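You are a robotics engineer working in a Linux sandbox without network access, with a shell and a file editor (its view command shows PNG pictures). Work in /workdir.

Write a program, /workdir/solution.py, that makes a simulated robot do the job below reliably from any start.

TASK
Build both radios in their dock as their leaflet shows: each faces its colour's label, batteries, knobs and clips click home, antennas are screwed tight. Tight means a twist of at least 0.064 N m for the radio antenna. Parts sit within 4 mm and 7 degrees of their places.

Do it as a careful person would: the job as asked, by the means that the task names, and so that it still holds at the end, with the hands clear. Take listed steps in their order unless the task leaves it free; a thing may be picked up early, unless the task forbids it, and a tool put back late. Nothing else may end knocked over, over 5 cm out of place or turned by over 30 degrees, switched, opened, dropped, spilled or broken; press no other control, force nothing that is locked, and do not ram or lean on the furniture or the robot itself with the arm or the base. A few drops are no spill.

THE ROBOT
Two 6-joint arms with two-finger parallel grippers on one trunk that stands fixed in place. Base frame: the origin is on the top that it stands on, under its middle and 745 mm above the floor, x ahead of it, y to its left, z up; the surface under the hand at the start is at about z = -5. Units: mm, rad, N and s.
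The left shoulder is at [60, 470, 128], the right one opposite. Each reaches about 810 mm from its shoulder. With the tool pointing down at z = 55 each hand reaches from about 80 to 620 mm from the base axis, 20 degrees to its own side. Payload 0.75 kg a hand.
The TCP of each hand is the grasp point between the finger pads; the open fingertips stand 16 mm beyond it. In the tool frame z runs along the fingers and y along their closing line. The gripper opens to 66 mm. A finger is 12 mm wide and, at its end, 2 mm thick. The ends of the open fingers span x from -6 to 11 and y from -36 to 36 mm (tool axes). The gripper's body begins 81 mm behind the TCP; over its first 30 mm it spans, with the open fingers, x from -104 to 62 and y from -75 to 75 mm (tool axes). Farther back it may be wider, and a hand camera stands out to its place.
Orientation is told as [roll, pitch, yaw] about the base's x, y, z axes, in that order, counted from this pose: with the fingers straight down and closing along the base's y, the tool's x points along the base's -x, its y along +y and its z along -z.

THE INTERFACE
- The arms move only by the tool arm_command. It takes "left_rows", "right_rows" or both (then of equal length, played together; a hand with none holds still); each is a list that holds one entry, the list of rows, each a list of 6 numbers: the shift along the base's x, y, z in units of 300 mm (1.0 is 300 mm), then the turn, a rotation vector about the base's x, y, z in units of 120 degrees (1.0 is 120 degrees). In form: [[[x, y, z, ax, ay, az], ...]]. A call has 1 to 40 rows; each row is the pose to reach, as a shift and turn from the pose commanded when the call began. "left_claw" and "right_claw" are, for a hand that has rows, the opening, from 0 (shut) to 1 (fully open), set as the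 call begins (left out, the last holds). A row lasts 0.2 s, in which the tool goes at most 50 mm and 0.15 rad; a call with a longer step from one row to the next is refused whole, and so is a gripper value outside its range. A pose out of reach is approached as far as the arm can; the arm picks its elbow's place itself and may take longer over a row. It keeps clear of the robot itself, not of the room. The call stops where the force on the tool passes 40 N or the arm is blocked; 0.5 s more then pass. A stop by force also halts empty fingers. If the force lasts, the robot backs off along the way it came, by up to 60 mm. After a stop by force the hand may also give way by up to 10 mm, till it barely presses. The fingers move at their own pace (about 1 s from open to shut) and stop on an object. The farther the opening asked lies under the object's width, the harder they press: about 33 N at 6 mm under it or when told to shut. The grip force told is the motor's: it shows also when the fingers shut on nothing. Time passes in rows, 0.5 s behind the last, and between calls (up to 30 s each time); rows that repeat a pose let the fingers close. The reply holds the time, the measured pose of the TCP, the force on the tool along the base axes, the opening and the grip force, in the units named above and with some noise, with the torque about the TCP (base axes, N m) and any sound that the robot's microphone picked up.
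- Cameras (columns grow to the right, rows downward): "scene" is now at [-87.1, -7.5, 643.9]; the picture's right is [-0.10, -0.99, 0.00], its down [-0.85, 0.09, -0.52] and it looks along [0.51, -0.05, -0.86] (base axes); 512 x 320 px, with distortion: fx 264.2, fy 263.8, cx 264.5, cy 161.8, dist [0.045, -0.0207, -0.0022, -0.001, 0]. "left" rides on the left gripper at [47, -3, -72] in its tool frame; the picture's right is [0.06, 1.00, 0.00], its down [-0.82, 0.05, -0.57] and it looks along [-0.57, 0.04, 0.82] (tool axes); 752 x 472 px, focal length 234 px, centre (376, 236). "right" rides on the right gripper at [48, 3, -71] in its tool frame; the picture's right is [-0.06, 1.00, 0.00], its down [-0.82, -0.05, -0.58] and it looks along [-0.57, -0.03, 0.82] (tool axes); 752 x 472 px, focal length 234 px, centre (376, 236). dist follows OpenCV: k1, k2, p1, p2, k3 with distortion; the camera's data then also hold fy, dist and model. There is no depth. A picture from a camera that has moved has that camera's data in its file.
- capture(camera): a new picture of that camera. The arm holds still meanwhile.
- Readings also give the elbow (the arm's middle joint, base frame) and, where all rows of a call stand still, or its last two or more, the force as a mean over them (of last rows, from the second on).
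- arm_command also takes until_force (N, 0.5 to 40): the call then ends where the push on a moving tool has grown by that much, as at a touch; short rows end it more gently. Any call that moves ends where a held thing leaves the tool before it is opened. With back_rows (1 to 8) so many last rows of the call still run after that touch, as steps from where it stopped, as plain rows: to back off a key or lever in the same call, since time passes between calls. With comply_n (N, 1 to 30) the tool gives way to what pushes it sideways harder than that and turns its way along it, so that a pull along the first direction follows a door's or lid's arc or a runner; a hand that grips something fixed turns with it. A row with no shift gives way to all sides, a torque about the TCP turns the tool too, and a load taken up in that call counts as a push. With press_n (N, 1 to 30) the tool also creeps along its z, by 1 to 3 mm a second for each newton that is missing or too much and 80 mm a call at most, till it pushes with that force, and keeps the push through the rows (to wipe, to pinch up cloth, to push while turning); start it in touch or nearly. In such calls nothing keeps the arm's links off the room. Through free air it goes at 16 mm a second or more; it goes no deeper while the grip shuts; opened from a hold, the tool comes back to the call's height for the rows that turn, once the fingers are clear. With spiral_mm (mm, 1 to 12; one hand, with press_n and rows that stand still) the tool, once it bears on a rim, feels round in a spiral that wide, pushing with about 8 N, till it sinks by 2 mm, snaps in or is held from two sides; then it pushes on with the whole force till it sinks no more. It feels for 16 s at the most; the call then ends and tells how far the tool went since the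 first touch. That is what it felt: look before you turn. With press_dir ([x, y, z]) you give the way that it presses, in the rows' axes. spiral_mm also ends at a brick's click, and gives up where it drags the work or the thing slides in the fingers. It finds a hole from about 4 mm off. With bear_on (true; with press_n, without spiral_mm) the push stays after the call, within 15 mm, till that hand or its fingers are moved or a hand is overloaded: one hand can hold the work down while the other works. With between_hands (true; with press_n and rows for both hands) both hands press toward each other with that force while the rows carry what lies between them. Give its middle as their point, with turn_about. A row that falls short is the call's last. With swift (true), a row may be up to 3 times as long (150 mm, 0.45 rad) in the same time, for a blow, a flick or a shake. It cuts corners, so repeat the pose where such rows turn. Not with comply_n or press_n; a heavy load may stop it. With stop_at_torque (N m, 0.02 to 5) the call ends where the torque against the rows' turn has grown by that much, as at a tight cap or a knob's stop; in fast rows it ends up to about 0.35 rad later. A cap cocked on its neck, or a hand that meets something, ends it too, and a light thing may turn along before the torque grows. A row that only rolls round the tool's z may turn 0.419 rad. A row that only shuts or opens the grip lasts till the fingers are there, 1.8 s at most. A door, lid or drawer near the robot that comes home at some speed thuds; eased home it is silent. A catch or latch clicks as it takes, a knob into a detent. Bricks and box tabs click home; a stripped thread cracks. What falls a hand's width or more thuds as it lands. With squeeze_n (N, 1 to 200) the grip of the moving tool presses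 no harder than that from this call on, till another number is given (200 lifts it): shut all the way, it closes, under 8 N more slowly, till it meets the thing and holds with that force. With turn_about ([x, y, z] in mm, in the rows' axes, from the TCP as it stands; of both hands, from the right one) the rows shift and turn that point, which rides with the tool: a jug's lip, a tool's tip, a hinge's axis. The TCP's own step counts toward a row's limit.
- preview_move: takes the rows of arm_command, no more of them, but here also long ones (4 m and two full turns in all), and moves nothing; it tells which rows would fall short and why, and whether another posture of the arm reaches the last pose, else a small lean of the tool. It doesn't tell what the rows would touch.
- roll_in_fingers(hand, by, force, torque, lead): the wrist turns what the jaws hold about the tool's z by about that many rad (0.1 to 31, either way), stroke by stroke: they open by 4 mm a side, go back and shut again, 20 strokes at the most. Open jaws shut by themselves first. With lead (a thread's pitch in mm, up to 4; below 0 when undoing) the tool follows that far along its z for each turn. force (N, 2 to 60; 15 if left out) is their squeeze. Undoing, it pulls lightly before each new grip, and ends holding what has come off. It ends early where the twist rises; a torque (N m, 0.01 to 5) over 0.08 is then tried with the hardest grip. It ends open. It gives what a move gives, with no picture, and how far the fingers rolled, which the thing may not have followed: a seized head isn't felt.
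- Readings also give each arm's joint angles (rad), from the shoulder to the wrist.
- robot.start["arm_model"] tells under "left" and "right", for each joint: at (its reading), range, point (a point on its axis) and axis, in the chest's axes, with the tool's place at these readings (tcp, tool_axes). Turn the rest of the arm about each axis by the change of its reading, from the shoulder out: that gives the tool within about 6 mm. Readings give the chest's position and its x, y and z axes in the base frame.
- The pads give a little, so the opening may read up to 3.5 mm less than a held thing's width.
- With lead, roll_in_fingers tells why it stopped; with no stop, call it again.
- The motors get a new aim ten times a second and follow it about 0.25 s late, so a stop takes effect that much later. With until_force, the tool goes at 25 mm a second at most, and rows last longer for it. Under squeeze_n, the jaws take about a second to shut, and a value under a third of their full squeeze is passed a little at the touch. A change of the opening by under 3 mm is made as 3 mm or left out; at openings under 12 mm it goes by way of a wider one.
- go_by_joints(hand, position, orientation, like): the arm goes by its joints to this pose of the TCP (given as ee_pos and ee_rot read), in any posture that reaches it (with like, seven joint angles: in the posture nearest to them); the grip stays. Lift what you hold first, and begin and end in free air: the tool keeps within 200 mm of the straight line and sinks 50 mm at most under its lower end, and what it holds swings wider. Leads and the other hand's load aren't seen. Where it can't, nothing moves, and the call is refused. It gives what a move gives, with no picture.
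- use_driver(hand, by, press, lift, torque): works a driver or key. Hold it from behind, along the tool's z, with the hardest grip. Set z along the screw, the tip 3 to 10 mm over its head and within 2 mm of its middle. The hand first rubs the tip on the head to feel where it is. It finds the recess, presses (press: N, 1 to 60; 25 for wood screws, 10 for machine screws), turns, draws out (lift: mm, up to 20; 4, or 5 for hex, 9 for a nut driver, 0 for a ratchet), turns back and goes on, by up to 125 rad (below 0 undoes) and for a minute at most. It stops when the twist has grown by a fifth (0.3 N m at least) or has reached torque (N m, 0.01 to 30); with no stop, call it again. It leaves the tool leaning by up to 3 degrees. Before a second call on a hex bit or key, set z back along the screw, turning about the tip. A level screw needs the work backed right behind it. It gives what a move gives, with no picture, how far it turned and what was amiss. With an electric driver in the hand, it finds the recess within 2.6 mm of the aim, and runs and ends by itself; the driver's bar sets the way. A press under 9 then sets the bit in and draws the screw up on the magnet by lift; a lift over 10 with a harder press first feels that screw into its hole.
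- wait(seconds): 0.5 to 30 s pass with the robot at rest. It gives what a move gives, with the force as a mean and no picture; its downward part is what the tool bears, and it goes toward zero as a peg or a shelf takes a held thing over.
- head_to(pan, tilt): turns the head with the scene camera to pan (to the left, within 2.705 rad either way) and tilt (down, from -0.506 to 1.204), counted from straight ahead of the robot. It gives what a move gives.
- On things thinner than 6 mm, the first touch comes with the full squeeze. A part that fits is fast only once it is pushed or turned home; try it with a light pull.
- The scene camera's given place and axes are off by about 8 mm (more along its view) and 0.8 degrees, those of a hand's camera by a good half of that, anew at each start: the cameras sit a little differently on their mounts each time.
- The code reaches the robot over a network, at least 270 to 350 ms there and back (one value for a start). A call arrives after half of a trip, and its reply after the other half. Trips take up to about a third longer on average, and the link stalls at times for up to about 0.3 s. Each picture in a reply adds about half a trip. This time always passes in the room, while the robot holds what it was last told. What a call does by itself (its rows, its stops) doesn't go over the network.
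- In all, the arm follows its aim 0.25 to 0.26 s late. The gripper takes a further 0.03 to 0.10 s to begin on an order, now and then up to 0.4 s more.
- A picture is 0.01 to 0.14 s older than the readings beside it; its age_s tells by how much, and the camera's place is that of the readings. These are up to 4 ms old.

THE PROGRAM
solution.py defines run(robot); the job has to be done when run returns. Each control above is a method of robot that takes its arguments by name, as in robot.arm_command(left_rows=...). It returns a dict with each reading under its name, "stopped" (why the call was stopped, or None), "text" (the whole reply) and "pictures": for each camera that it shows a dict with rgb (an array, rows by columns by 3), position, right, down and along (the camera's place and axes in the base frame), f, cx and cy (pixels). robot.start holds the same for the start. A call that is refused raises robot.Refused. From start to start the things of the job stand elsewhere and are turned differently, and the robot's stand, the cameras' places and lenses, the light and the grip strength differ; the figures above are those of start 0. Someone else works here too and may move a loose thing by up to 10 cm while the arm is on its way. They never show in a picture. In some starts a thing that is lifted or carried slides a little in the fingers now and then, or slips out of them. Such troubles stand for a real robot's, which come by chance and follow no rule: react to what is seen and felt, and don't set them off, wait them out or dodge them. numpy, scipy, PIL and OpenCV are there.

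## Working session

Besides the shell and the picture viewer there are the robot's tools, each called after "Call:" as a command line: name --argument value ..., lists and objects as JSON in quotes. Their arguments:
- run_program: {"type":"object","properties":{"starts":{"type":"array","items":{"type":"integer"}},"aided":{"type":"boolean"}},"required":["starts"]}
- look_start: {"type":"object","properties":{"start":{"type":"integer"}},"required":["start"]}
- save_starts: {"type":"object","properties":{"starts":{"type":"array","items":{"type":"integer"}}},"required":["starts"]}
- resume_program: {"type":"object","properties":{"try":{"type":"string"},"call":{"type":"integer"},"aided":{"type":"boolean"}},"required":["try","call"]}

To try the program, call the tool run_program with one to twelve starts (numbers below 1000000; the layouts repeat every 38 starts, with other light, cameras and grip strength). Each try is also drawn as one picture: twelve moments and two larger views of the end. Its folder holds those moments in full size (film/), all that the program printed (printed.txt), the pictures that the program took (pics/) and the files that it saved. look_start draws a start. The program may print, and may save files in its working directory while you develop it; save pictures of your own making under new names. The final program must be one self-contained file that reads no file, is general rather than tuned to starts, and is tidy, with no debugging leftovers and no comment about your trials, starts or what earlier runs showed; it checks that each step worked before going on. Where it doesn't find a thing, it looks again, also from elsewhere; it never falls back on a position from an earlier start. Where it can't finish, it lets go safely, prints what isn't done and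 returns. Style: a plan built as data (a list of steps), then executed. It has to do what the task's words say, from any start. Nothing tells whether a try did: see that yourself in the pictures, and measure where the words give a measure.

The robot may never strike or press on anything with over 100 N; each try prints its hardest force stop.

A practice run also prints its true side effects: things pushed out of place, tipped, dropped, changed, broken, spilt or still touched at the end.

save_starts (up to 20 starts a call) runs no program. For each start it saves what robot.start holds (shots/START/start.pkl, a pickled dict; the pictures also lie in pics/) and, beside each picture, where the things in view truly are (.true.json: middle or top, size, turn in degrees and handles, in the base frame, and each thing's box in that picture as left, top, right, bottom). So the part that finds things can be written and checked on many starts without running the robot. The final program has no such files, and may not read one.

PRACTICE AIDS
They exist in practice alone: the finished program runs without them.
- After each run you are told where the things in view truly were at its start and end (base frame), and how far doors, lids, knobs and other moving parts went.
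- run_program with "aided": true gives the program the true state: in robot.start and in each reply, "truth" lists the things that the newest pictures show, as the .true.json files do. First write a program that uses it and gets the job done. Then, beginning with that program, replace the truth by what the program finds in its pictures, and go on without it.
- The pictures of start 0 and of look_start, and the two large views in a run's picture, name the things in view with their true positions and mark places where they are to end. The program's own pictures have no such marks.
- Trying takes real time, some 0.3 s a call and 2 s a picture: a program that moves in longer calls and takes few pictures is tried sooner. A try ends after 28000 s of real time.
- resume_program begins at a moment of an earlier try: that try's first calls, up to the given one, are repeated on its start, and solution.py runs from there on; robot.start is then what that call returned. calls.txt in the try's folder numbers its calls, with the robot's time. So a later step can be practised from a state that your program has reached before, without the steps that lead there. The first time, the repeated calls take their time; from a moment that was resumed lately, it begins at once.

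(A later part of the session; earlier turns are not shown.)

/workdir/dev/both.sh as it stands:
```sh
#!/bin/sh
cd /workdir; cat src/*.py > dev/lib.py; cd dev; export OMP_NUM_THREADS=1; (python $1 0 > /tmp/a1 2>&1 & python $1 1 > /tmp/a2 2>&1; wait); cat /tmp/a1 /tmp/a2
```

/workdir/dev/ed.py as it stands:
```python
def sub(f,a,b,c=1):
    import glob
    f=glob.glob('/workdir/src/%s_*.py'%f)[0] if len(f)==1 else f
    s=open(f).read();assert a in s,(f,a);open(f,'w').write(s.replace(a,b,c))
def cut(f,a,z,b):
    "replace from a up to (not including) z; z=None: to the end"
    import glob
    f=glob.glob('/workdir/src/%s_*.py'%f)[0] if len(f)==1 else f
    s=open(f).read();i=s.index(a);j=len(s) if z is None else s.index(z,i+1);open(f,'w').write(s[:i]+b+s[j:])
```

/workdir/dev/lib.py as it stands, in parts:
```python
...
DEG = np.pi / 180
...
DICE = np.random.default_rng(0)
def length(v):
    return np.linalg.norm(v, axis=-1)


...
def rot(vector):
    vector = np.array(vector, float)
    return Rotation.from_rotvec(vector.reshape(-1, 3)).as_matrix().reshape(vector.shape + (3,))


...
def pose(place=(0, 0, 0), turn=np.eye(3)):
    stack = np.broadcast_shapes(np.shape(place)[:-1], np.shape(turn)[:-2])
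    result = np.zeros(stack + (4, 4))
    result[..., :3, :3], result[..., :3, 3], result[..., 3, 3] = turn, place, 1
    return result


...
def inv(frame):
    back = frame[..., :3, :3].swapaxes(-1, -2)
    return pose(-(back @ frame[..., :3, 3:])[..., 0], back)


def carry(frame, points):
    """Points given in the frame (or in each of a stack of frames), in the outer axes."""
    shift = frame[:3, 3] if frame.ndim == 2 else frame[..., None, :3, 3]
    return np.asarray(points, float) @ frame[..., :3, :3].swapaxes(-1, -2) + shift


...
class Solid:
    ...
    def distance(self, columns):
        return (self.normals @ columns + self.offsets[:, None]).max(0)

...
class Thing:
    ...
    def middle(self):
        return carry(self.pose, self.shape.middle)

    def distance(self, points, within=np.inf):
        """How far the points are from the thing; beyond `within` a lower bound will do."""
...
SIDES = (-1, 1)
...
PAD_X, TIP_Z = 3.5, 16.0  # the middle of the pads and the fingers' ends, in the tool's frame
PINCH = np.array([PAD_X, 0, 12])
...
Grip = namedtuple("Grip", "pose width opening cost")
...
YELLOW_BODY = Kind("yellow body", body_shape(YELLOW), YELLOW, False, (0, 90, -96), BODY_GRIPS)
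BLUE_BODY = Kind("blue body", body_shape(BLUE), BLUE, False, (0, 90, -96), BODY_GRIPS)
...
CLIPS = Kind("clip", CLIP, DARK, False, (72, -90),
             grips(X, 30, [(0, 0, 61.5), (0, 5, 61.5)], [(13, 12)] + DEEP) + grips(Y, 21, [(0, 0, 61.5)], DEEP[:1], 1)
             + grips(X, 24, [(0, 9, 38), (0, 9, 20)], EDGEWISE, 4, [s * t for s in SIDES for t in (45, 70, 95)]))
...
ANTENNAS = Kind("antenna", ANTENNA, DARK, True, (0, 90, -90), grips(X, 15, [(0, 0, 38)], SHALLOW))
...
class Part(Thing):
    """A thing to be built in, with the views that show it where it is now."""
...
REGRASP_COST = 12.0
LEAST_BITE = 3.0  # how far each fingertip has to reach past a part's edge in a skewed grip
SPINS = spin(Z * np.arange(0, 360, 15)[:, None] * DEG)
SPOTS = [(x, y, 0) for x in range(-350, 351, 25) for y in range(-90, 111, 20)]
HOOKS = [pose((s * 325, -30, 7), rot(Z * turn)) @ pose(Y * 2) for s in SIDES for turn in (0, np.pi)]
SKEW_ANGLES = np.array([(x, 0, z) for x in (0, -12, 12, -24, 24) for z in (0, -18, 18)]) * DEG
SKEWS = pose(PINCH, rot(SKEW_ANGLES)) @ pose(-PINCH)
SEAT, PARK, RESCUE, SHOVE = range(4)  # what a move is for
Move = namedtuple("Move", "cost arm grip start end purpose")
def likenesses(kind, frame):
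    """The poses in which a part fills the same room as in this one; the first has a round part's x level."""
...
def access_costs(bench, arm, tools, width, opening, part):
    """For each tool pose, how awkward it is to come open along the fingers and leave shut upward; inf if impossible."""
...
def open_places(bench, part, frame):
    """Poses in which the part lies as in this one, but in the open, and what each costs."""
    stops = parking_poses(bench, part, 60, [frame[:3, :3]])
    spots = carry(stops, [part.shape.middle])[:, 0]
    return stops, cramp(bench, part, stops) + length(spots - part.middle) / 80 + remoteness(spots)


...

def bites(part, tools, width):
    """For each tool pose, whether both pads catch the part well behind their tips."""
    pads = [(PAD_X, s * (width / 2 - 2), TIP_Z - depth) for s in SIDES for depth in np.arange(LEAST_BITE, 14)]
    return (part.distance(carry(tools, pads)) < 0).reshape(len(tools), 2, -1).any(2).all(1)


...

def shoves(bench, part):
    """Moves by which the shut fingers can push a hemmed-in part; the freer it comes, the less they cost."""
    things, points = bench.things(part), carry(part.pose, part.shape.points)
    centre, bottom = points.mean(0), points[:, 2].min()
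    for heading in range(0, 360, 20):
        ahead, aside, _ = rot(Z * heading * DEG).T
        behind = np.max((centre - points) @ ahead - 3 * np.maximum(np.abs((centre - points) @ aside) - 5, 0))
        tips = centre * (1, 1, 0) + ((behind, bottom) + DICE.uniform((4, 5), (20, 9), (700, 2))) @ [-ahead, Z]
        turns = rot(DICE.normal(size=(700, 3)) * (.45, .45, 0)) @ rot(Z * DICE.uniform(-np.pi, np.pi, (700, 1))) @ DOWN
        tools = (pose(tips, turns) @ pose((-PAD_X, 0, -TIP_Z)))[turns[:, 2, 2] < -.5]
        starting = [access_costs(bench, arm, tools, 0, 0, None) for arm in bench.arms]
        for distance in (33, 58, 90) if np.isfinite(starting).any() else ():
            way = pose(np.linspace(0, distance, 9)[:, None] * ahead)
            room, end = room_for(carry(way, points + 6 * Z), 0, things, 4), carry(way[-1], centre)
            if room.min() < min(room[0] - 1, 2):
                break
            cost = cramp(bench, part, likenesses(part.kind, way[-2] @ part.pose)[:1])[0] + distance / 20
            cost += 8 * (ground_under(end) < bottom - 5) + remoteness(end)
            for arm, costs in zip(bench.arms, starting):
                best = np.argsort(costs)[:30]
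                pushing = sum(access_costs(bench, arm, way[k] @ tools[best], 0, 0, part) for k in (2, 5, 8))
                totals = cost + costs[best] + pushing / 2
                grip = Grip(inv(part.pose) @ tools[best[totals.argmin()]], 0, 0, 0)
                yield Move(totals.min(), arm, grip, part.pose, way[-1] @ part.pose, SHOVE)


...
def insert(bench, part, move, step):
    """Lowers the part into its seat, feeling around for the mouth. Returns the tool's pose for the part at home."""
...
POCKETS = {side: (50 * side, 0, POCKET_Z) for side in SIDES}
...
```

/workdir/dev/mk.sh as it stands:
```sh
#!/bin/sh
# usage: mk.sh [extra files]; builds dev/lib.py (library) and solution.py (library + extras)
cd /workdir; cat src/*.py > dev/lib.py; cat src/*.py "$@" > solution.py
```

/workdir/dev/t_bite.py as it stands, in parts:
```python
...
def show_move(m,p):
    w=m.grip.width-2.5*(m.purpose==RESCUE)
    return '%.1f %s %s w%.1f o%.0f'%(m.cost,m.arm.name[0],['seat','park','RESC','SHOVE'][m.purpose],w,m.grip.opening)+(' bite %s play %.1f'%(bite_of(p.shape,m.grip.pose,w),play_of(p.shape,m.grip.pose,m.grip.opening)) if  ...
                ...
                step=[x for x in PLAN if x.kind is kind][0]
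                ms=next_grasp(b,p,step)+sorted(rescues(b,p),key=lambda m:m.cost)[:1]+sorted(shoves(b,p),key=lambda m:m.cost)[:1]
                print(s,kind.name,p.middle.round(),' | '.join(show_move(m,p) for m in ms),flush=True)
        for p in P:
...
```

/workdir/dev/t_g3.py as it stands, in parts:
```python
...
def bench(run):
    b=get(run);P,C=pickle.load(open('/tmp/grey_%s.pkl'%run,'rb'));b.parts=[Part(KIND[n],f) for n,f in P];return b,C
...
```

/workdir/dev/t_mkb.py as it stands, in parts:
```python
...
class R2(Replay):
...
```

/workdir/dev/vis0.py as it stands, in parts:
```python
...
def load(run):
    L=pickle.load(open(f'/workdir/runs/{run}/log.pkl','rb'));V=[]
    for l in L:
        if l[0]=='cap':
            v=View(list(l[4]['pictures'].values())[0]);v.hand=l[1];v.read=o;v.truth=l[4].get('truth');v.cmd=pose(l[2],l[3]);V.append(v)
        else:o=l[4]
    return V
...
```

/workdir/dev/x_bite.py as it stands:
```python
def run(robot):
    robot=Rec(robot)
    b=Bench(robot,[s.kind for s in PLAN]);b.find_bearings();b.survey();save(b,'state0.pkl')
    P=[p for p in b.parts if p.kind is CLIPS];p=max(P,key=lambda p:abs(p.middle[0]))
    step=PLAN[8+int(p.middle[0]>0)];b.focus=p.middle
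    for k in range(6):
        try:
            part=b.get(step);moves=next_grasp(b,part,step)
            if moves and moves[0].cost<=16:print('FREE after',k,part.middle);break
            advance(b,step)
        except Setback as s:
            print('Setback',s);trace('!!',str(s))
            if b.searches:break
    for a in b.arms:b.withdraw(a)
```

```bash
cd /workdir && python - <<'E'
import sys;sys.path.insert(0,'dev')
from ed import *
cut('h','def bites(','def shoves(','''def fit_costs(part, tools, width, opening):
    """For each tool pose, how narrowly the open pads pass the part; inf if they graze it or one of them misses it."""
    passing, shut = (np.array([part.distance(carry(tools, points + s * Y * gap / 2)).min(1) for s in SIDES])
                     for points, gap in ((PAD, opening), (PAD_CORE, width - 4)))
    play = passing.min(0)
    return np.where((play > 2) & (shut.max(0) < 0), 18 / np.clip(play, 2, 6), np.inf)


def rescues(bench, part):
    """Moves that take a hemmed-in part askew and put it down in the open, lying as it does."""
    frames, (stops, onward) = likenesses(part.kind, part.pose), open_places(bench, part, part.pose)
    for width, opening in {grip[1:3] for grip in part.kind.grips}:
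        poses = np.array([grip.pose for grip in part.kind.grips if grip[1:3] == (width, opening)])
        tools = (frames[:, None, None] @ poses[:, None] @ SKEWS).reshape(-1, 4, 4)
        own_costs = np.resize(15 * length(SKEW_ANGLES), len(tools)) + width / 8
        usable = (np.abs(tools[:, 2, 1]) < .45) & (tools[:, 2, 2] < -.5)
        tools, own_costs = tools[usable], own_costs[usable] + fit_costs(part, tools[usable], width, opening)
        tools, own_costs = tools[own_costs < np.inf], own_costs[own_costs < np.inf]
        for arm in bench.arms:
            costs = own_costs + access_costs(bench, arm, tools, width, opening, part)
            if np.isfinite(costs).any():
                grip = Grip(inv(part.pose) @ tools[costs.argmin()], width + 2.5, opening, 0)
                ending = onward + access_costs(bench, arm, stops @ grip.pose, width, opening, part)
                yield Move(costs.min() + ending.min() / 2, arm, grip, part.pose, stops[ending.argmin()], RESCUE)


''')
sub('h','''LEAST_BITE = 3.0  # how far each fingertip has to reach past a part's edge in a skewed grip
''','')
sub('h','''SEAT, PARK,''','''PAD = np.array([(x, 0, TIP_Z - depth) for x in (-2, PAD_X, 9) for depth in range(16)])
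PAD_CORE = PAD[(PAD[:, 0] == PAD_X) & (PAD[:, 2] <= TIP_Z - 3)]  # where a pad has a sure hold
SEAT, PARK,''')
E
cat > dev/t_sk2.py <<'E'
from t_bite import *
from t_mkb import R2
def setskew(A):
    lib.SKEW_ANGLES=np.array(A)*DEG;lib.SKEWS=pose(PINCH,rot(lib.SKEW_ANGLES))@pose(-PINCH)
SETS={'old':[(x,0,z) for x in (0,-12,12,-24,24) for z in (0,-18,18)],
      'fine':[(x,0,z) for x in range(-24,25,6) for z in (0,-6,6,-12,12,-18,18)],
      'finer':[(x,y,z) for x in range(-24,25,6) for y in (0,-8,8) for z in (0,-6,6,-12,12,-18,18)]}
def state(run):
    b,st=load(f'/workdir/runs/{run}/state0.pkl');b.robot=b.arms[0].robot=b.arms[1].robot=R2(st)
    b.parts=[p for p in b.parts if p.kind in (CLIPS,ANTENNAS)]+[Part(YELLOW_BODY,pose(POCKETS[-1])),Part(BLUE_BODY,pose(POCKETS[1]))]
    return b,max([p for p in b.parts if p.kind is CLIPS],key=lambda p:abs(p.middle[0]))
if __name__=='__main__':
  for s in (6914,6952,6866,6904)[int(sys.argv[1])::2]:
    b,p=state('058_start%d'%s);print(s,p.middle)
    for n,A in SETS.items():
        setskew(A);t=time.time();ms=sorted(rescues(b,p),key=lambda m:m.cost)[:3]
        print('  ',n,'%.0fs'%(time.time()-t))
        for m in ms:print('       ',show_move(m,p),carry(m.grip.pose,(PAD_X,0,TIP_Z)).round(),'z',(p.pose@m.grip.pose)[:3,2],'y',m.grip.pose[:3,1])
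    for k in range(3):print('   ',[show_move(m,p) for m in sorted(shoves(b,p),key=lambda m:m.cost)[:2]])
E
time sh dev/both.sh t_sk2.py
```

```text
6914 [378.61 -23.53   3.64]
   old 1s
        inf r RESC w24.0 o36 bite [3.5 5. ] play 2.2 [ 1.  6. 19.] z [ 0.2  -0.01 -0.98] y [-0.93 -0.09 -0.36]
   fine 2s
        inf r RESC w24.0 o36 bite [3.5 5. ] play 2.2 [ 1.  6. 19.] z [ 0.2  -0.01 -0.98] y [-0.93 -0.09 -0.36]
   finer 4s
        21.1 r RESC w24.0 o36 bite [3.  5.5] play 3.1 [ 0.  6. 38.] z [ 0.09 -0.28 -0.96] y [-0.95 -0.11 -0.31]
    ['27.2 r SHOVE w0.0 o0 by [-16. -89.]', '42.4 r SHOVE w0.0 o0 by [-29. -50.]']
    ['42.4 r SHOVE w0.0 o0 by [-29. -50.]', '48.1 r SHOVE w0.0 o0 by [-6. 32.]']
    ['28.7 r SHOVE w0.0 o0 by [-16. -89.]', '50.2 r SHOVE w0.0 o0 by [-16. -29.]']
6866 [-348.17   24.37    3.41]
   old 1s
        23.8 l RESC w30.0 o36 bite [6.5 8.5] play 1.8 [-0.  3. 62.] z [-0.47  0.27 -0.84] y [-0.95 -0.08 -0.3 ]
   fine 2s
        20.5 l RESC w24.0 o36 bite [5.5 3. ] play 3.1 [ 0.  6. 38.] z [-0.41  0.1  -0.91] y [0.95 0.13 0.3 ]
        23.8 l RESC w30.0 o36 bite [6.5 8.5] play 1.8 [-0.  3. 62.] z [-0.47  0.27 -0.84] y [-0.95 -0.08 -0.3 ]
        24.4 l RESC w24.0 o30 bite [8.  3.5] play 2.0 [ 1.  5. 38.] z [-0.45  0.01 -0.89] y [0.97 0.22 0.09]
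   finer 4s
        15.7 l RESC w24.0 o36 bite [4.5 4. ] play 5.3 [ 0.  6. 38.] z [-0.23  0.11 -0.97] y [0.99 0.   0.1 ]
        19.8 l RESC w24.0 o30 bite [4.5 4. ] play 2.3 [ 0.  6. 38.] z [-0.23  0.11 -0.97] y [0.99 0.   0.1 ]
        23.8 l RESC w30.0 o36 bite [6.5 8.5] play 1.8 [-0.  3. 62.] z [-0.47  0.27 -0.84] y [-0.95 -0.08 -0.3 ]
    ['52.6 l SHOVE w0.0 o0 by [-16.  29.]', '57.4 l SHOVE w0.0 o0 by [-31.  11.]']
    ['51.7 l SHOVE w0.0 o0 by [ 25. -21.]', '56.6 l SHOVE w0.0 o0 by [-16.  29.]']
    ['24.3 l SHOVE w0.0 o0 by [ 85. -31.]', '54.3 l SHOVE w0.0 o0 by [ 25. -21.]']
6952 [378.53 -24.29   4.26]
   old 1s
        inf r RESC w24.0 o36 bite [3.5 5. ] play 2.2 [ 1.  6. 19.] z [ 0.21 -0.01 -0.98] y [-0.93 -0.09 -0.36]
   fine 2s
        inf r RESC w24.0 o36 bite [3.5 5. ] play 2.2 [ 1.  6. 19.] z [ 0.21 -0.01 -0.98] y [-0.93 -0.09 -0.36]
   finer 4s
        19.8 r RESC w24.0 o36 bite [3.5 5.5] play 5.4 [ 0.  6. 20.] z [ 0.09 -0.26 -0.96] y [-0.99 -0.1   0.  ]
        22.0 r RESC w24.0 o30 bite [3.5 5.5] play 2.7 [ 0.  6. 20.] z [ 0.09 -0.26 -0.96] y [-0.99 -0.1   0.  ]
        28.5 r RESC w30.0 o42 bite [12.5  6.5] play 2.4 [ 2.  4. 59.] z [ 0.46  0.49 -0.74] y [0.91 0.27 0.31]
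    ['21.8 r SHOVE w0.0 o0 by [-29. -50.]', '25.9 r SHOVE w0.0 o0 by [-16. -89.]']
    ['19.8 r SHOVE w0.0 o0 by [-29. -50.]', '26.1 r SHOVE w0.0 o0 by [-16. -89.]']
    ['19.8 r SHOVE w0.0 o0 by [-29. -50.]', '26.4 r SHOVE w0.0 o0 by [-16. -89.]']
6904 [-348.01   24.59    4.69]
   old 1s
        24.4 l RESC w24.0 o36 bite [3.5 5.5] play 2.7 [ 0.  6. 19.] z [ 0.01 -0.03 -1.  ] y [ 0.95 -0.11  0.29]
        24.7 l RESC w30.0 o36 bite [6.5 8.5] play 1.8 [-0.  3. 62.] z [-0.48  0.28 -0.83] y [-0.95 -0.08 -0.3 ]
        25.4 l RESC w30.0 o42 bite [7.5 9.5] play 4.0 [-0.  2. 62.] z [-0.48  0.28 -0.83] y [-0.95 -0.08 -0.3 ]
   fine 2s
        18.0 l RESC w24.0 o36 bite [3.5 5. ] play 4.3 [-0.  6. 19.] z [ 0.01 -0.03 -1.  ] y [ 0.98 -0.07  0.2 ]
        20.4 l RESC w30.0 o42 bite [8.5 8. ] play 4.1 [-0.  2. 62.] z [-0.41  0.35 -0.84] y [-0.95  0.02 -0.32]
        20.7 l RESC w24.0 o30 bite [4.  4.5] play 2.3 [ 0.  6. 19.] z [ 0.01 -0.03 -1.  ] y [ 0.99 -0.04  0.1 ]
   finer 3s
        15.1 l RESC w24.0 o36 bite [4.5 4. ] play 5.3 [ 0.  6. 38.] z [-0.24  0.12 -0.96] y [0.99 0.   0.1 ]
        19.3 l RESC w24.0 o30 bite [4.5 4. ] play 2.3 [ 0.  6. 38.] z [-0.24  0.12 -0.96] y [0.99 0.   0.1 ]
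        20.4 l RESC w30.0 o42 bite [8.5 8. ] play 4.1 [-0.  2. 62.] z [-0.41  0.35 -0.84] y [-0.95  0.02 -0.32]
    ['49.8 l SHOVE w0.0 o0 by [-16.  29.]', '57.3 l SHOVE w0.0 o0 by [-31.  11.]']
    ['51.1 l SHOVE w0.0 o0 by [ 25. -21.]', '56.3 l SHOVE w0.0 o0 by [-16.  29.]']
    ['57.5 l SHOVE w0.0 o0 by [-31.  11.]', '57.6 l SHOVE w0.0 o0 by [-25.  21.]']
real	0m33.992s
user	1m1.153s
sys	0m3.827s
```

```bash
cd /workdir && python - <<'E'
import sys;sys.path.insert(0,'dev')
from ed import *
sub('h','''np.array([(x, 0, z) for x in (0, -12, 12, -24, 24) for z in (0, -18, 18)]) * DEG''','''np.array(list(itertools.product(range(-24, 25, 6), (-8, 0, 8), range(-18, 19, 6)))) * DEG''')
sub('h','''        usable = (np.abs(tools[:, 2, 1]) < .45) & (tools[:, 2, 2] < -.5)
        tools, own''','''        usable = DICE.permutation(np.flatnonzero((np.abs(tools[:, 2, 1]) < .45) & (tools[:, 2, 2] < -.5)))[:8000]
        tools, own''')
sub('dev/t_bite.py','''                ms=next_grasp''','''                t=time.time();ms=next_grasp''')
sub('dev/t_bite.py',"""for m in ms),flush""","""for m in ms),'%.0fs'%(time.time()-t),flush""")
E
time sh dev/both.sh t_bite.py
```

```text
16 battery [-38.  83.   8.] 16.5 l SHOVE w0.0 o0 by [-90.   0.] 3s
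16 clip [-281.   99.    3.] 23.7 l RESC w30.0 o42 bite [12.5  4. ] play 2.6 | 11.6 l SHOVE w0.0 o0 by [31. 11.] 4s
18 red knob [-406.  -64.   -4.] 24.4 l RESC w14.2 o26 bite [6.5 6.5] play 4.3 | 47.5 l SHOVE w0.0 o0 by [-10. -57.] 4s
20 battery [75. 88.  8.] 22.7 r RESC w48.0 o60 bite [11.5 11.5] play 3.6 | 14.1 r SHOVE w0.0 o0 by [58.  0.] 5s
26 battery [-32. -96.   8.] 20.7 r SHOVE w0.0 o0 by [-58.   0.] 3s
26 clip [-347.   24.    4.] 15.8 l RESC w24.0 o36 bite [5. 4.] play 4.4 | 27.6 l SHOVE w0.0 o0 by [ 85. -31.] 6s
34 battery [  15. -104.    9.] inf l RESC w48.0 o60 bite [ 4.  13.5] play 4.5 | 36.2 l SHOVE w0.0 o0 by [-69. -58.] 4s
34 red knob [403. 118.  -2.] 15.3 r park w14.2 o26 bite [5.5 5.5] play 6.1 | 13.8 r RESC w17.0 o29 bite [6.5 8. ] play 5.5 | 63.2 r SHOVE w0.0 o0 by [25. 21.] 5s
36 clip [379. -24.   4.] 20.3 r RESC w24.0 o36 bite [3.5 5.5] play 5.4 | 25.0 r SHOVE w0.0 o0 by [-45. -78.] 6s
13 battery [41. 94.  8.] 28.7 r RESC w48.0 o60 bite [13.  9.] play 3.4 | 25.2 l SHOVE w0.0 o0 by [25. 21.] 3s
17 battery [346. -69.   8.] 18.1 r RESC w48.0 o60 bite [10.5 11. ] play 5.2 | 17.1 r SHOVE w0.0 o0 by [-55. -20.] 4s
29 battery [ 74. -92.   9.] 27.7 r RESC w48.0 o60 bite [11.5 10.5] play 2.3 | 28.9 r SHOVE w0.0 o0 by [-85. -31.] 3s
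real	0m58.271s
user	1m21.932s
sys	0m2.485s
```

```bash
cd /workdir && python - <<'E'
import sys;sys.path.insert(0,'dev')
from ed import *
sub('h','''            if np.isfinite(costs).any():
                grip = Grip(inv(part.pose) @ tools[costs.argmin()], width + 2.5, opening, 0)''','''            for k in np.argsort(costs)[:min(np.isfinite(costs).sum(), 8)]:
                grip = Grip(inv(part.pose) @ tools[k], width + 2.5, opening, 0)''')
sub('h','''yield Move(costs.min() + ending''','''yield Move(costs[k] + ending''')
E
time sh dev/both.sh t_bite.py; sh dev/mk.sh dev/x_aid.py dev/x_bite.py
```

```text
16 battery [-38.  83.   8.] 16.5 l SHOVE w0.0 o0 by [-90.   0.] 3s
16 clip [-281.   99.    3.] 23.4 l RESC w30.0 o42 bite [ 5.5 13.5] play 3.7 | 11.6 l SHOVE w0.0 o0 by [31. 11.] 5s
18 red knob [-406.  -64.   -4.] 24.4 l RESC w14.2 o26 bite [6.5 6.5] play 4.3 | 47.5 l SHOVE w0.0 o0 by [-10. -57.] 4s
20 battery [75. 88.  8.] 22.7 r RESC w48.0 o60 bite [11.5 11.5] play 3.6 | 14.1 r SHOVE w0.0 o0 by [58.  0.] 5s
26 battery [-32. -96.   8.] 20.7 r SHOVE w0.0 o0 by [-58.   0.] 3s
26 clip [-347.   24.    4.] 15.8 l RESC w24.0 o36 bite [5. 4.] play 4.4 | 27.6 l SHOVE w0.0 o0 by [ 85. -31.] 6s
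34 battery [  15. -104.    9.] 25.8 r RESC w48.0 o60 bite [11.  10.5] play 2.2 | 36.2 l SHOVE w0.0 o0 by [-69. -58.] 5s
34 red knob [403. 118.  -2.] 15.3 r park w14.2 o26 bite [5.5 5.5] play 6.1 | 13.8 r RESC w17.0 o29 bite [6.5 8. ] play 5.5 | 63.2 r SHOVE w0.0 o0 by [25. 21.] 5s
36 clip [379. -24.   4.] 20.3 r RESC w24.0 o36 bite [3.5 5.5] play 5.4 | 25.0 r SHOVE w0.0 o0 by [-45. -78.] 6s
13 battery [41. 94.  8.] 27.1 l RESC w48.0 o60 bite [12.   9.5] play 2.7 | 25.2 l SHOVE w0.0 o0 by [25. 21.] 3s
17 battery [346. -69.   8.] 18.1 r RESC w48.0 o60 bite [10.5 11. ] play 5.2 | 17.1 r SHOVE w0.0 o0 by [-55. -20.] 5s
29 battery [ 74. -92.   9.] 27.7 r RESC w48.0 o60 bite [11.5 10.5] play 2.3 | 28.9 r SHOVE w0.0 o0 by [-85. -31.] 3s
real	0m59.719s
user	1m25.763s
sys	0m2.553s
```

```bash
cd /workdir && ls -d runs/05[89]* runs/06* 2>/dev/null | tr '\n' ' '; sh dev/mk.sh dev/x_aid.py dev/x_bite.py; diff -r dev/src_055 src; tail -16 solution.py
```

```text
runs/058_start5736 runs/058_start6866 runs/058_start6876 runs/058_start6904 runs/058_start6914 runs/058_start6952 runs/058_start6990 runs/058_start7028 diff -r dev/src_055/b_shapes.py src/b_shapes.py
105a106
> EDGEWISE = [(3, 12), (4.5, 6), (3, 6)]
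118c119
<              + grips(X, 24, [(0, 9, 38), (0, 9, 20)], SHALLOW[1::2], 4, [s * t for s in SIDES for t in (45, 70, 95)]))
---
>              + grips(X, 24, [(0, 9, 38), (0, 9, 20)], EDGEWISE, 4, [s * t for s in SIDES for t in (45, 70, 95)]))
diff -r dev/src_055/h_planning.py src/h_planning.py
9c9
< SKEW_ANGLES = np.array([(x, 0, z) for x in (0, -12, 12, -24, 24) for z in (0, -18, 18)]) * DEG
---
> SKEW_ANGLES = np.array(list(itertools.product(range(-24, 25, 6), (-8, 0, 8), range(-18, 19, 6)))) * DEG
10a11,12
> PAD = np.array([(x, 0, TIP_Z - depth) for x in (-2, PAD_X, 9) for depth in range(16)])
> PAD_CORE = PAD[(PAD[:, 0] == PAD_X) & (PAD[:, 2] <= TIP_Z - 3)]  # where a pad has a sure hold
126a129,136
> def fit_costs(part, tools, width, opening):
>     """For each tool pose, how narrowly the open pads pass the part; inf if they graze it or one of them misses it."""
>     passing, shut = (np.array([part.distance(carry(tools, points + s * Y * gap / 2)).min(1) for s in SIDES])
>                      for points, gap in ((PAD, opening), (PAD_CORE, width - 4)))
>     play = passing.min(0)
>     return np.where((play > 2) & (shut.max(0) < 0), 18 / np.clip(play, 2, 6), np.inf)
> 
> 
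130c140
<     for arm, (width, opening) in itertools.product(bench.arms, {grip[1:3] for grip in part.kind.grips}):
---
>     for width, opening in {grip[1:3] for grip in part.kind.grips}:
133,139c143,152
<         costs = np.resize(15 * length(SKEW_ANGLES), len(tools)) + width / 8 + 36 / (opening - width)
<         usable = (np.abs(tools[:, 2, 1]) < .45) & (tools[:, 2, 2] < -.5)
<         tools, costs = tools[usable], costs[usable] + access_costs(bench, arm, tools[usable], width, opening, part)
<         if np.isfinite(costs).any():
<             grip = Grip(inv(part.pose) @ tools[costs.argmin()], width + 2.5, opening, 0)
<             ending = onward + access_costs(bench, arm, stops @ grip.pose, width, opening, part)
<             yield Move(costs.min() + ending.min() / 2, arm, grip, part.pose, stops[ending.argmin()], RESCUE)
---
>         own_costs = np.resize(15 * length(SKEW_ANGLES), len(tools)) + width / 8
>         usable = DICE.permutation(np.flatnonzero((np.abs(tools[:, 2, 1]) < .45) & (tools[:, 2, 2] < -.5)))[:8000]
>         tools, own_costs = tools[usable], own_costs[usable] + fit_costs(part, tools[usable], width, opening)
>         tools, own_costs = tools[own_costs < np.inf], own_costs[own_costs < np.inf]
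>         for arm in bench.arms:
>             costs = own_costs + access_costs(bench, arm, tools, width, opening, part)
>             for k in np.argsort(costs)[:min(np.isfinite(costs).sum(), 8)]:
>                 grip = Grip(inv(part.pose) @ tools[k], width + 2.5, opening, 0)
>                 ending = onward + access_costs(bench, arm, stops @ grip.pose, width, opening, part)
>                 yield Move(costs[k] + ending.min() / 2, arm, grip, part.pose, stops[ending.argmin()], RESCUE)
def _gs(v):return {k:x for k,x in v.__dict__.items() if k not in('tone','white')}|{'blurred':{}}
View.__getstate__=_gs
def run(robot):
    robot=Rec(robot)
    b=Bench(robot,[s.kind for s in PLAN]);b.find_bearings();b.survey();save(b,'state0.pkl')
    P=[p for p in b.parts if p.kind is CLIPS];p=max(P,key=lambda p:abs(p.middle[0]))
    step=PLAN[8+int(p.middle[0]>0)];b.focus=p.middle
    for k in range(6):
        try:
            part=b.get(step);moves=next_grasp(b,part,step)
            if moves and moves[0].cost<=16:print('FREE after',k,part.middle);break
            advance(b,step)
        except Setback as s:
            print('Setback',s);trace('!!',str(s))
            if b.searches:break
    for a in b.arms:b.withdraw(a)
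```

Call:
run_program --starts '[5736,6876,6914,6990,7066,6904]' --aided true

```text
start 5736: the program ran to its end; ended at 386 s after 122 calls; force stops 0; side effects: none; picture: runs/059_start5736/film.png
truly, at the start (base frame, mm): yellow radio body middle [213.0, 212.0, 61.0], turned -37.0 degrees; blue radio body middle [109.0, -173.0, 61.0], turned -125.0 degrees; battery pack middle [252.0, 292.0, 10.0], turned -147.0 degrees; grey channel knob middle [174.0, 123.0, 9.0], turned 26.0 degrees; red volume knob middle [352.0, 72.0, 11.0], turned 132.0 degrees; belt clip middle [289.0, 194.0, 6.0], turned -8.0 degrees; radio antenna middle [373.0, 337.0, 45.0], turned -101.0 degrees; battery pack middle [273.0, -210.0, 10.0], turned -119.0 degrees; grey channel knob middle [95.0, -321.0, 9.0], turned 12.0 degrees; red volume knob middle [346.0, -58.0, 11.0], turned -102.0 degrees; belt clip middle [148.0, -357.0, 6.0], turned -106.0 degrees; radio antenna middle [247.0, -341.0, 45.0], turned -101.0 degrees; radio leaflet middle [484.0, -300.0, 125.0], turned -101.0 degrees; sauce pump leaflet middle [590.0, 174.0, 125.0], turned -101.0 degrees
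truly, at the end (base frame, mm): yellow radio body middle [213.0, 212.0, 61.0], turned -37.0 degrees; blue radio body middle [109.0, -173.0, 61.0], turned -125.0 degrees; battery pack middle [252.0, 292.0, 10.0], turned -147.0 degrees; grey channel knob middle [175.0, 121.0, 9.0], turned -63.0 degrees; red volume knob middle [352.0, 72.0, 11.0], turned 132.0 degrees; belt clip middle [289.0, 194.0, 6.0], turned -8.0 degrees; radio antenna middle [373.0, 337.0, 45.0], turned -101.0 degrees; battery pack middle [273.0, -210.0, 10.0], turned -119.0 degrees; grey channel knob middle [95.0, -323.0, 9.0], turned -78.0 degrees; red volume knob middle [346.0, -58.0, 11.0], turned -102.0 degrees; belt clip middle [141.0, -366.0, 1.0], turned -131.0 degrees; radio antenna middle [247.0, -341.0, 45.0], turned -101.0 degrees; radio leaflet middle [484.0, -300.0, 125.0], turned -101.0 degrees
Setback the fingers did not get to the clip
Setback the fingers did not get to the clip
Setback the part is not in the fingers
Setback there is no way to take the clip
Setback there is no way to take the clip
FREE after 5 [-189.6   14.1    3. ]

start 6876: the program ran to its end; ended at 319 s after 102 calls; force stops 0; side effects: none; picture: runs/059_start6876/film.png
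truly, at the start (base frame, mm): yellow radio body middle [213.0, 212.0, 67.0], turned -37.0 degrees; blue radio body middle [109.0, -173.0, 67.0], turned -125.0 degrees; battery pack middle [252.0, 292.0, 16.0], turned -147.0 degrees; grey channel knob middle [174.0, 123.0, 15.0], turned 26.0 degrees; red volume knob middle [352.0, 72.0, 16.0], turned 132.0 degrees; belt clip middle [289.0, 194.0, 11.0], turned -8.0 degrees; radio antenna middle [373.0, 337.0, 50.0], turned -101.0 degrees; battery pack middle [273.0, -210.0, 16.0], turned -119.0 degrees; grey channel knob middle [95.0, -321.0, 15.0], turned 12.0 degrees; red volume knob middle [346.0, -58.0, 16.0], turned -102.0 degrees; belt clip middle [148.0, -357.0, 11.0], turned -106.0 degrees; radio antenna middle [247.0, -341.0, 50.0], turned -101.0 degrees; radio leaflet middle [484.0, -300.0, 131.0], turned -101.0 degrees; sauce pump leaflet middle [590.0, 174.0, 131.0], turned -101.0 degrees
truly, at the end (base frame, mm): yellow radio body middle [213.0, 212.0, 67.0], turned -37.0 degrees; blue radio body middle [109.0, -173.0, 67.0], turned -125.0 degrees; battery pack middle [252.0, 292.0, 16.0], turned -147.0 degrees; grey channel knob middle [175.0, 121.0, 15.0], turned -63.0 degrees; red volume knob middle [352.0, 72.0, 16.0], turned 132.0 degrees; belt clip middle [289.0, 194.0, 11.0], turned -8.0 degrees; radio antenna middle [373.0, 337.0, 50.0], turned -101.0 degrees; battery pack middle [273.0, -210.0, 16.0], turned -119.0 degrees; grey channel knob middle [95.0, -323.0, 15.0], turned -78.0 degrees; red volume knob middle [346.0, -58.0, 16.0], turned -102.0 degrees; belt clip middle [194.0, -180.0, 11.0], turned 178.0 degrees; radio antenna middle [247.0, -341.0, 50.0], turned -101.0 degrees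; radio leaflet middle [484.0, -300.0, 131.0], turned -101.0 degrees
Setback the fingers did not get to the clip
Setback the clip has turned in the fingers
FREE after 2 [196.  -11.2   3.6]

start 6914: the program ran to its end; ended at 274 s after 91 calls; force stops 0; side effects: none; picture: runs/059_start6914/film.png
truly, at the start (base frame, mm): yellow radio body middle [213.0, 212.0, 59.0], turned -37.0 degrees; blue radio body middle [109.0, -173.0, 59.0], turned -125.0 degrees; battery pack middle [252.0, 292.0, 8.0], turned -147.0 degrees; grey channel knob middle [174.0, 123.0, 8.0], turned 26.0 degrees; red volume knob middle [352.0, 72.0, 9.0], turned 132.0 degrees; belt clip middle [289.0, 194.0, 4.0], turned -8.0 degrees; radio antenna middle [373.0, 337.0, 43.0], turned -101.0 degrees; battery pack middle [273.0, -210.0, 8.0], turned -119.0 degrees; grey channel knob middle [95.0, -321.0, 8.0], turned 12.0 degrees; red volume knob middle [346.0, -58.0, 9.0], turned -102.0 degrees; belt clip middle [148.0, -357.0, 4.0], turned -106.0 degrees; radio antenna middle [247.0, -341.0, 43.0], turned -101.0 degrees; radio leaflet middle [484.0, -300.0, 123.0], turned -101.0 degrees; sauce pump leaflet middle [590.0, 174.0, 123.0], turned -101.0 degrees; twin radio dock middle [241.0, 11.0, 21.0], turned -101.0 degrees; white parts board middle [251.0, 9.0, 26.0], turned -101.0 degrees
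truly, at the end (base frame, mm): yellow radio body middle [213.0, 212.0, 59.0], turned -37.0 degrees; blue radio body middle [109.0, -173.0, 59.0], turned -125.0 degrees; battery pack middle [252.0, 292.0, 8.0], turned -147.0 degrees; grey channel knob middle [175.0, 121.0, 8.0], turned -63.0 degrees; red volume knob middle [352.0, 72.0, 9.0], turned 132.0 degrees; belt clip middle [289.0, 194.0, 4.0], turned -8.0 degrees; radio antenna middle [373.0, 337.0, 43.0], turned -101.0 degrees; battery pack middle [273.0, -210.0, 8.0], turned -119.0 degrees; grey channel knob middle [95.0, -323.0, 8.0], turned -78.0 degrees; red volume knob middle [346.0, -58.0, 9.0], turned -102.0 degrees; belt clip middle [202.0, -362.0, 4.0], turned -102.0 degrees; radio antenna middle [247.0, -341.0, 43.0], turned -101.0 degrees; radio leaflet middle [484.0, -300.0, 123.0], turned -101.0 degrees
Setback the fingers did not get to the clip
Setback the fingers did not get to the clip
FREE after 3 [373.8  29.6   4.3]

start 6990: the program ran to its end; ended at 473 s after 158 calls; force stops 0; side effects: none; picture: runs/059_start6990/film.png
truly, at the start (base frame, mm): yellow radio body middle [213.0, 212.0, 64.0], turned -37.0 degrees; blue radio body middle [109.0, -173.0, 64.0], turned -125.0 degrees; battery pack middle [252.0, 292.0, 13.0], turned -147.0 degrees; grey channel knob middle [174.0, 123.0, 12.0], turned 26.0 degrees; red volume knob middle [352.0, 72.0, 13.0], turned 132.0 degrees; belt clip middle [289.0, 194.0, 8.0], turned -8.0 degrees; radio antenna middle [373.0, 337.0, 47.0], turned -101.0 degrees; battery pack middle [273.0, -210.0, 13.0], turned -119.0 degrees; grey channel knob middle [95.0, -321.0, 12.0], turned 12.0 degrees; red volume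 knob middle [346.0, -58.0, 13.0], turned -102.0 degrees; belt clip middle [148.0, -357.0, 8.0], turned -106.0 degrees; radio antenna middle [247.0, -341.0, 47.0], turned -101.0 degrees; radio leaflet middle [484.0, -300.0, 128.0], turned -101.0 degrees; sauce pump leaflet middle [590.0, 174.0, 128.0], turned -101.0 degrees; twin radio dock middle [241.0, 11.0, 26.0], turned -101.0 degrees; white parts board middle [251.0, 9.0, 31.0], turned -101.0 degrees
truly, at the end (base frame, mm): yellow radio body middle [213.0, 212.0, 64.0], turned -37.0 degrees; blue radio body middle [109.0, -173.0, 64.0], turned -125.0 degrees; battery pack middle [252.0, 292.0, 13.0], turned -147.0 degrees; grey channel knob middle [175.0, 121.0, 12.0], turned -63.0 degrees; red volume knob middle [352.0, 72.0, 13.0], turned 132.0 degrees; belt clip middle [289.0, 194.0, 8.0], turned -8.0 degrees; radio antenna middle [373.0, 337.0, 47.0], turned -101.0 degrees; battery pack middle [273.0, -210.0, 13.0], turned -119.0 degrees; grey channel knob middle [95.0, -323.0, 12.0], turned -78.0 degrees; red volume knob middle [346.0, -58.0, 13.0], turned -102.0 degrees; belt clip middle [296.0, -113.0, 19.0], turned -62.0 degrees; radio antenna middle [247.0, -341.0, 47.0], turned -101.0 degrees; radio leaflet middle [484.0, -300.0, 128.0], turned -101.0 degrees
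Setback the fingers did not get to the clip
Setback the fingers did not get to the clip
Setback the fingers did not get to the clip
Setback the clip has turned in the fingers

start 7066: the program ran to its end; ended at 301 s after 107 calls; force stops 0; side effects: none; picture: runs/059_start7066/film.png
truly, at the start (base frame, mm): yellow radio body middle [213.0, 212.0, 69.0], turned -37.0 degrees; blue radio body middle [109.0, -173.0, 69.0], turned -125.0 degrees; battery pack middle [252.0, 292.0, 18.0], turned -147.0 degrees; grey channel knob middle [174.0, 123.0, 17.0], turned 26.0 degrees; red volume knob middle [352.0, 72.0, 18.0], turned 132.0 degrees; belt clip middle [289.0, 194.0, 13.0], turned -8.0 degrees; radio antenna middle [373.0, 337.0, 52.0], turned -101.0 degrees; battery pack middle [273.0, -210.0, 18.0], turned -119.0 degrees; grey channel knob middle [95.0, -321.0, 17.0], turned 12.0 degrees; red volume knob middle [346.0, -58.0, 18.0], turned -102.0 degrees; belt clip middle [148.0, -357.0, 13.0], turned -106.0 degrees; radio antenna middle [247.0, -341.0, 52.0], turned -101.0 degrees; twin radio dock middle [241.0, 11.0, 31.0], turned -101.0 degrees; white parts board middle [251.0, 9.0, 36.0], turned -101.0 degrees; sauce pump leaflet middle [590.0, 174.0, 132.0], turned -101.0 degrees; radio leaflet middle [484.0, -300.0, 132.0], turned -101.0 degrees
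truly, at the end (base frame, mm): yellow radio body middle [213.0, 212.0, 69.0], turned -37.0 degrees; blue radio body middle [109.0, -173.0, 69.0], turned -125.0 degrees; battery pack middle [252.0, 292.0, 18.0], turned -147.0 degrees; grey channel knob middle [175.0, 121.0, 17.0], turned -63.0 degrees; red volume knob middle [352.0, 72.0, 18.0], turned 132.0 degrees; belt clip middle [289.0, 194.0, 13.0], turned -8.0 degrees; radio antenna middle [373.0, 337.0, 52.0], turned -101.0 degrees; battery pack middle [273.0, -210.0, 18.0], turned -119.0 degrees; grey channel knob middle [95.0, -323.0, 17.0], turned -78.0 degrees; red volume knob middle [346.0, -58.0, 18.0], turned -102.0 degrees; belt clip middle [179.0, -205.0, 13.0], turned -170.0 degrees; radio antenna middle [247.0, -341.0, 52.0], turned -101.0 degrees; radio leaflet middle [484.0, -300.0, 132.0], turned -101.0 degrees
Setback the fingers did not get to the clip
Setback the fingers did not get to the clip
Setback the clip has turned in the fingers
FREE after 3 [223.5 -21.1   3.2]

start 6904: the program ran to its end; ended at 244 s after 76 calls; force stops 0; side effects: none; picture: runs/059_start6904/film.png
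truly, at the start (base frame, mm): yellow radio body middle [-1.0, 92.0, 12.0], turned -80.0 degrees; blue radio body middle [211.0, -260.0, 61.0], turned 128.0 degrees; battery pack middle [114.0, 2.0, 10.0], turned -157.0 degrees; grey channel knob middle [281.0, 400.0, -1.0], turned -20.0 degrees; red volume knob middle [199.0, 259.0, 11.0], turned -156.0 degrees; belt clip middle [163.0, 336.0, 6.0], turned 161.0 degrees; radio antenna middle [208.0, 344.0, 45.0], turned -77.0 degrees; battery pack middle [358.0, -92.0, 10.0], turned -176.0 degrees; grey channel knob middle [298.0, -397.0, -1.0], turned -93.0 degrees; red volume knob middle [136.0, -205.0, -1.0], turned 102.0 degrees; belt clip middle [131.0, -105.0, 2.0], turned 70.0 degrees; radio antenna middle [358.0, -330.0, 45.0], turned -77.0 degrees; sauce pump leaflet middle [472.0, 279.0, 125.0], turned -77.0 degrees; radio leaflet middle [556.0, -183.0, 125.0], turned -77.0 degrees
truly, at the end (base frame, mm): yellow radio body middle [-1.0, 92.0, 12.0], turned -80.0 degrees; blue radio body middle [211.0, -260.0, 61.0], turned 128.0 degrees; battery pack middle [114.0, 2.0, 10.0], turned -157.0 degrees; grey channel knob middle [281.0, 400.0, -1.0], turned -20.0 degrees; red volume knob middle [199.0, 259.0, 11.0], turned -156.0 degrees; belt clip middle [179.0, 185.0, 6.0], turned 63.0 degrees; radio antenna middle [208.0, 344.0, 45.0], turned -77.0 degrees; battery pack middle [358.0, -92.0, 10.0], turned -176.0 degrees; grey channel knob middle [298.0, -397.0, -1.0], turned -93.0 degrees; red volume knob middle [136.0, -205.0, -1.0], turned 102.0 degrees; belt clip middle [131.0, -105.0, 2.0], turned 70.0 degrees; radio antenna middle [358.0, -330.0, 45.0], turned -77.0 degrees; sauce pump leaflet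 middle [472.0, 279.0, 125.0], turned -77.0 degrees
Setback the clip has turned in the fingers
FREE after 1 [-196.7    8.     4.7]
```

```bash
cd /workdir && for s in 5736 6876 6914 6990 7066 6904; do echo "--- $s"; sed -n '/saved state0/,$p' runs/059_start$s/trace.txt | grep -v "rejected\|peak MB\|saved\|confirm" | cut -c1-210 | awk '{k=$3$4$5$6; if ($1 ~ /^\[/ && k==last) next; last=k; print}' | head -16; done; ls runs/059_start6904 | grep jpg; cat dev/x_guard.py
```

```text
--- 5736
  found clip (378.4 -24.3 3.7) 0.77/0.95 tilt 73 err 0.3
== clip 1 right 24.68 (229.6 3.4 -6.9) (-0.9 -0.4 0.3) lean [17, 17] (26.5, 36, 0) SKEW
  #54 clip 0.97 true (381.8 7.9 -6.6) err (-0.2 0.1 0.2) tilt 72/73
trim 5 (0.8 -2.7 -10) (0 0.3 0.1)
! the fingers did not get to the clip
!! the fingers did not get to the clip
== clip 1 right 44.7 (229.6 3.4 -6.9) (-0.9 -0.4 0.3) lean [17, 17] (26.5, 36, 0) SKEW
  #68 clip 0.95 true (381.8 7.9 -6.5) err (-0.2 0.2 0.1) tilt 72/73
trim 5 (1.6 -2.4 -8.9) (0.2 0 0.5)
! the fingers did not get to the clip
!! the fingers did not get to the clip
== clip 1 right 33.93 (229.6 3.4 -6.8) (-0.9 -0.4 0.3) lean [24, 24] (26.5, 36, 0) SKEW
  #81 clip 0.87 true (381.8 7.9 -6.5) err (-0.3 0.2 0.1) tilt 72/73
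trim 5 (1.2 -1.8 -3.4) (0 0.1 -0.1)
  gripped 0.0 (0 0 3.5 0 0 0)
! the part is not in the fingers
--- 6876
  found clip (378 -24 4) 0.67/0.92 tilt 72 err 0.9
== clip 1 right 18.56 (148.7 8.8 -7.3) (0.8 -0.6 0.3) lean [16, 16] (26.5, 36, 0) SKEW
  #56 clip 0.92 true (381.8 7.8 -7) err (-0.6 0.4 0.5) tilt 72/72
trim 5 (0.5 -2.2 -7.5) (0.4 0.2 0.2)
! the fingers did not get to the clip
!! the fingers did not get to the clip
== clip 1 right 24.27 (229.4 3.3 -7.3) (-0.9 -0.4 0.3) lean [18, 18] (26.5, 36, 0) SKEW
  #69 clip 0.94 true (381.8 7.8 -7.1) err (-0.5 0.4 0.5) tilt 72/72
trim 5 (1.3 -0.7 -2.6) (0.1 0 0.6)
  gripped 22.9 (-0.8 0 2.6 0 -0.2 0)
  #83 clip 0.10 moved (0 0 0.7 0 2.9 -0.1) true (229.9 2.5 35.9) err (1.5 1.4 -3.7) tilt 71/68
! the clip has turned in the fingers
  #86 clip 0.11 moved (-0.1 0 0.8 0 3 -0.1) true (227 2 39.2) err (0.7 2.2 -3.5) tilt 71/69
!! the clip has turned in the fingers
  found clip (196 -11.2 3.6) 0.80/0.99 tilt 71 err 0.4
--- 6914
== clip 1 right 24.8 (229.6 3.4 -7) (-0.9 -0.4 0.3) lean [17, 17] (26.5, 36, 0) SKEW
  #50 clip 0.99 true (381.8 7.9 -6.6) err (-0.1 0.7 0.3) tilt 72/73
trim 5 (-0.1 -3.5 -11.1) (0.5 0.5 -0.3)
! the fingers did not get to the clip
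!! the fingers did not get to the clip
== clip 1 right 44.01 (229.6 3.4 -6.9) (-0.9 -0.4 0.3) lean [17, 17] (26.5, 36, 0) SKEW
  #64 clip 0.99 true (381.8 7.9 -6.6) err (-0.1 0.6 0.4) tilt 72/73
trim 5 (0.7 -2.8 -9.6) (0 0.1 0.4)
! the fingers did not get to the clip
!! the fingers did not get to the clip
== clip 1 right 36.67 (371.7 65.6 -6.2) (-0.1 -1 0.3) lean [12, 12] (0, 0, 0) SHOVE
  #77 clip 0.93 true (381.8 7.9 -6.6) err (0 0.6 0.4) tilt 72/73
  shoved (-10.1 57.1 0) (-8.9 57.5 -1.1) (-2.7 -3 0.3) 0.0
  found clip (373.8 29.6 4.3) 0.83/0.99 tilt 73 err 0.8
--- 6990
  found clip (378.4 -24.3 4) 0.71/0.94 tilt 72 err 0.5
== clip 1 right 22.04 (148.7 8.9 -7.3) (0.8 -0.6 0.3) lean [16, 16] (26.5, 36, 0) SKEW
  #53 clip 0.95 true (381.8 7.8 -6.9) err (-0.3 0.2 0.4) tilt 72/72
trim 5 (0.9 -2.2 -11) (-0.1 -0.1 0.3)
! the fingers did not get to the clip
!! the fingers did not get to the clip
== clip 1 right 25.18 (250 -9.5 -7.3) (-0.7 -0.6 0.3) lean [8, 8] (26.5, 36, 0) SKEW
  #67 clip 0.95 true (381.8 7.8 -6.9) err (-0.3 0.2 0.4) tilt 72/72
trim 5 (0.5 -1.1 -13.7) (-0.4 -0.3 -0.3)
! the fingers did not get to the clip
!! the fingers did not get to the clip
== clip 1 right 28.09 (229.5 3.4 -7.3) (-0.9 -0.4 0.3) lean [18, 18] (26.5, 36, 0) SKEW
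  #81 clip 0.96 true (381.8 7.8 -6.9) err (-0.2 0.3 0.5) tilt 72/72
trim 5 (0.6 -1.2 -6.5) (0.4 0.2 0.6)
! the fingers did not get to the clip
!! the fingers did not get to the clip
--- 7066
== clip 1 right 18.56 (148.6 8.9 -7.2) (0.8 -0.6 0.3) lean [15, 15] (26.5, 36, 0) SKEW
  #48 clip 0.99 true (381.8 7.9 -6.7) err (-0.3 0.3 0.1) tilt 72/72
trim 5 (0.9 0.4 -5) (1.1 0.8 0.3)
! the fingers did not get to the clip
!! the fingers did not get to the clip
== clip 1 right 24.39 (229.6 3.3 -7.2) (-0.9 -0.4 0.3) lean [17, 17] (26.5, 36, 0) SKEW
  #61 clip 0.98 true (381.8 7.8 -6.8) err (-0.3 0.3 0) tilt 72/72
trim 5 (0.5 -1.5 -5.3) (0.2 0.4 0.3)
! the fingers did not get to the clip
!! the fingers did not get to the clip
== clip 1 right 26.5 (250.1 -9.5 -7.2) (-0.7 -0.6 0.3) lean [8, 8] (26.5, 36, 0) SKEW
  #75 clip 0.96 true (381.8 7.8 -6.9) err (-0.3 0.4 0) tilt 72/72
trim 5 (1.1 1.1 -2.9) (0.3 0.4 0.1)
  gripped 22.6 (1.7 0 2.5 0.3 0 0)
  #88 clip 0.15 moved (0.2 0 0.6 0 0.2 0.1) true (252.4 -4.7 36.1) err (0.6 -5.1 -1.5) tilt 72/72
! the clip has turned in the fingers
--- 6904
== clip -1 left 15.46 (-217.4 -17.4 -6.9) (0.5 0.8 0.3) lean [15, 15] (26.5, 36, 0) SKEW
  #48 clip 0.87 true (-319.9 6.9 -6.8) err (-0.6 0.2 0.7) tilt 72/72
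  gripped 23.0 (0.7 0 0 -0.1 0.2 0)
  #57 clip 0.23 moved (-0.3 0.3 -2.2 -0.3 0.6 1.4) true (-217.5 -19.1 36.4) err (-1.3 0.5 1.8) tilt 72/73
! the clip has turned in the fingers
  #60 clip 0.29 moved (-0.3 0.6 -0.4 -0.8 -3.2 1.8) true (-216 -17.6 35.3) err (-0.5 1 0.4) tilt 72/69
!! the clip has turned in the fingers
  found clip (-196.7 8 4.7) 0.88/1.00 tilt 72 err 0.6
v0048.jpg
v0057.jpg
v0060.jpg

import pickle
def run(robot):
    arms=[Arm(robot,s) for s in SIDES]
    for a in arms:a.follow(a.paced([a.rest]),36)
    seed=int(abs(robot.start['right_ee_pos'][0]*10+robot.start['left_ee_pos'][1]*10));rng=np.random.default_rng(seed);out=[]
    base=Thing(ARM_BASE)
    while len(out)<1300:
        a=arms[len(out)%2]
        r,th=rng.uniform(100,300),rng.uniform(-.5,1.9)*a.side
        t=pose((r*np.cos(th),r*np.sin(th),rng.uniform(-125,-40)),rot(rng.normal(size=3)*(.5,.5,0))@rot(Z*rng.uniform(-np.pi,np.pi))@DOWN)
        q=joints_for(t)
        if t[2,2]>-.2 or not within_limits(q):continue
        B=np.vstack(hand_balls(36));room=(base.distance(carry(t,B[:,:3]))-B[:,3]).min()
        if room<0 or (room>70 and q[2]<2.6 and rng.uniform()<.8):continue
        rows=change(links(a.joints+a.lead)[1],links(np.linspace(a.joints,q,5)[1:])[1])/np.repeat([300,120*DEG],3)
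        try:o=robot.preview_move(**{a.name+'_rows':[rows.tolist()]});o={k:v for k,v in o.items() if k!='pictures'}
        except robot.Refused as e:o={'text':'REFUSED '+str(e)}
        out.append((a.side,q,room,o))
    pickle.dump(out,open('guard.pkl','wb'))
```

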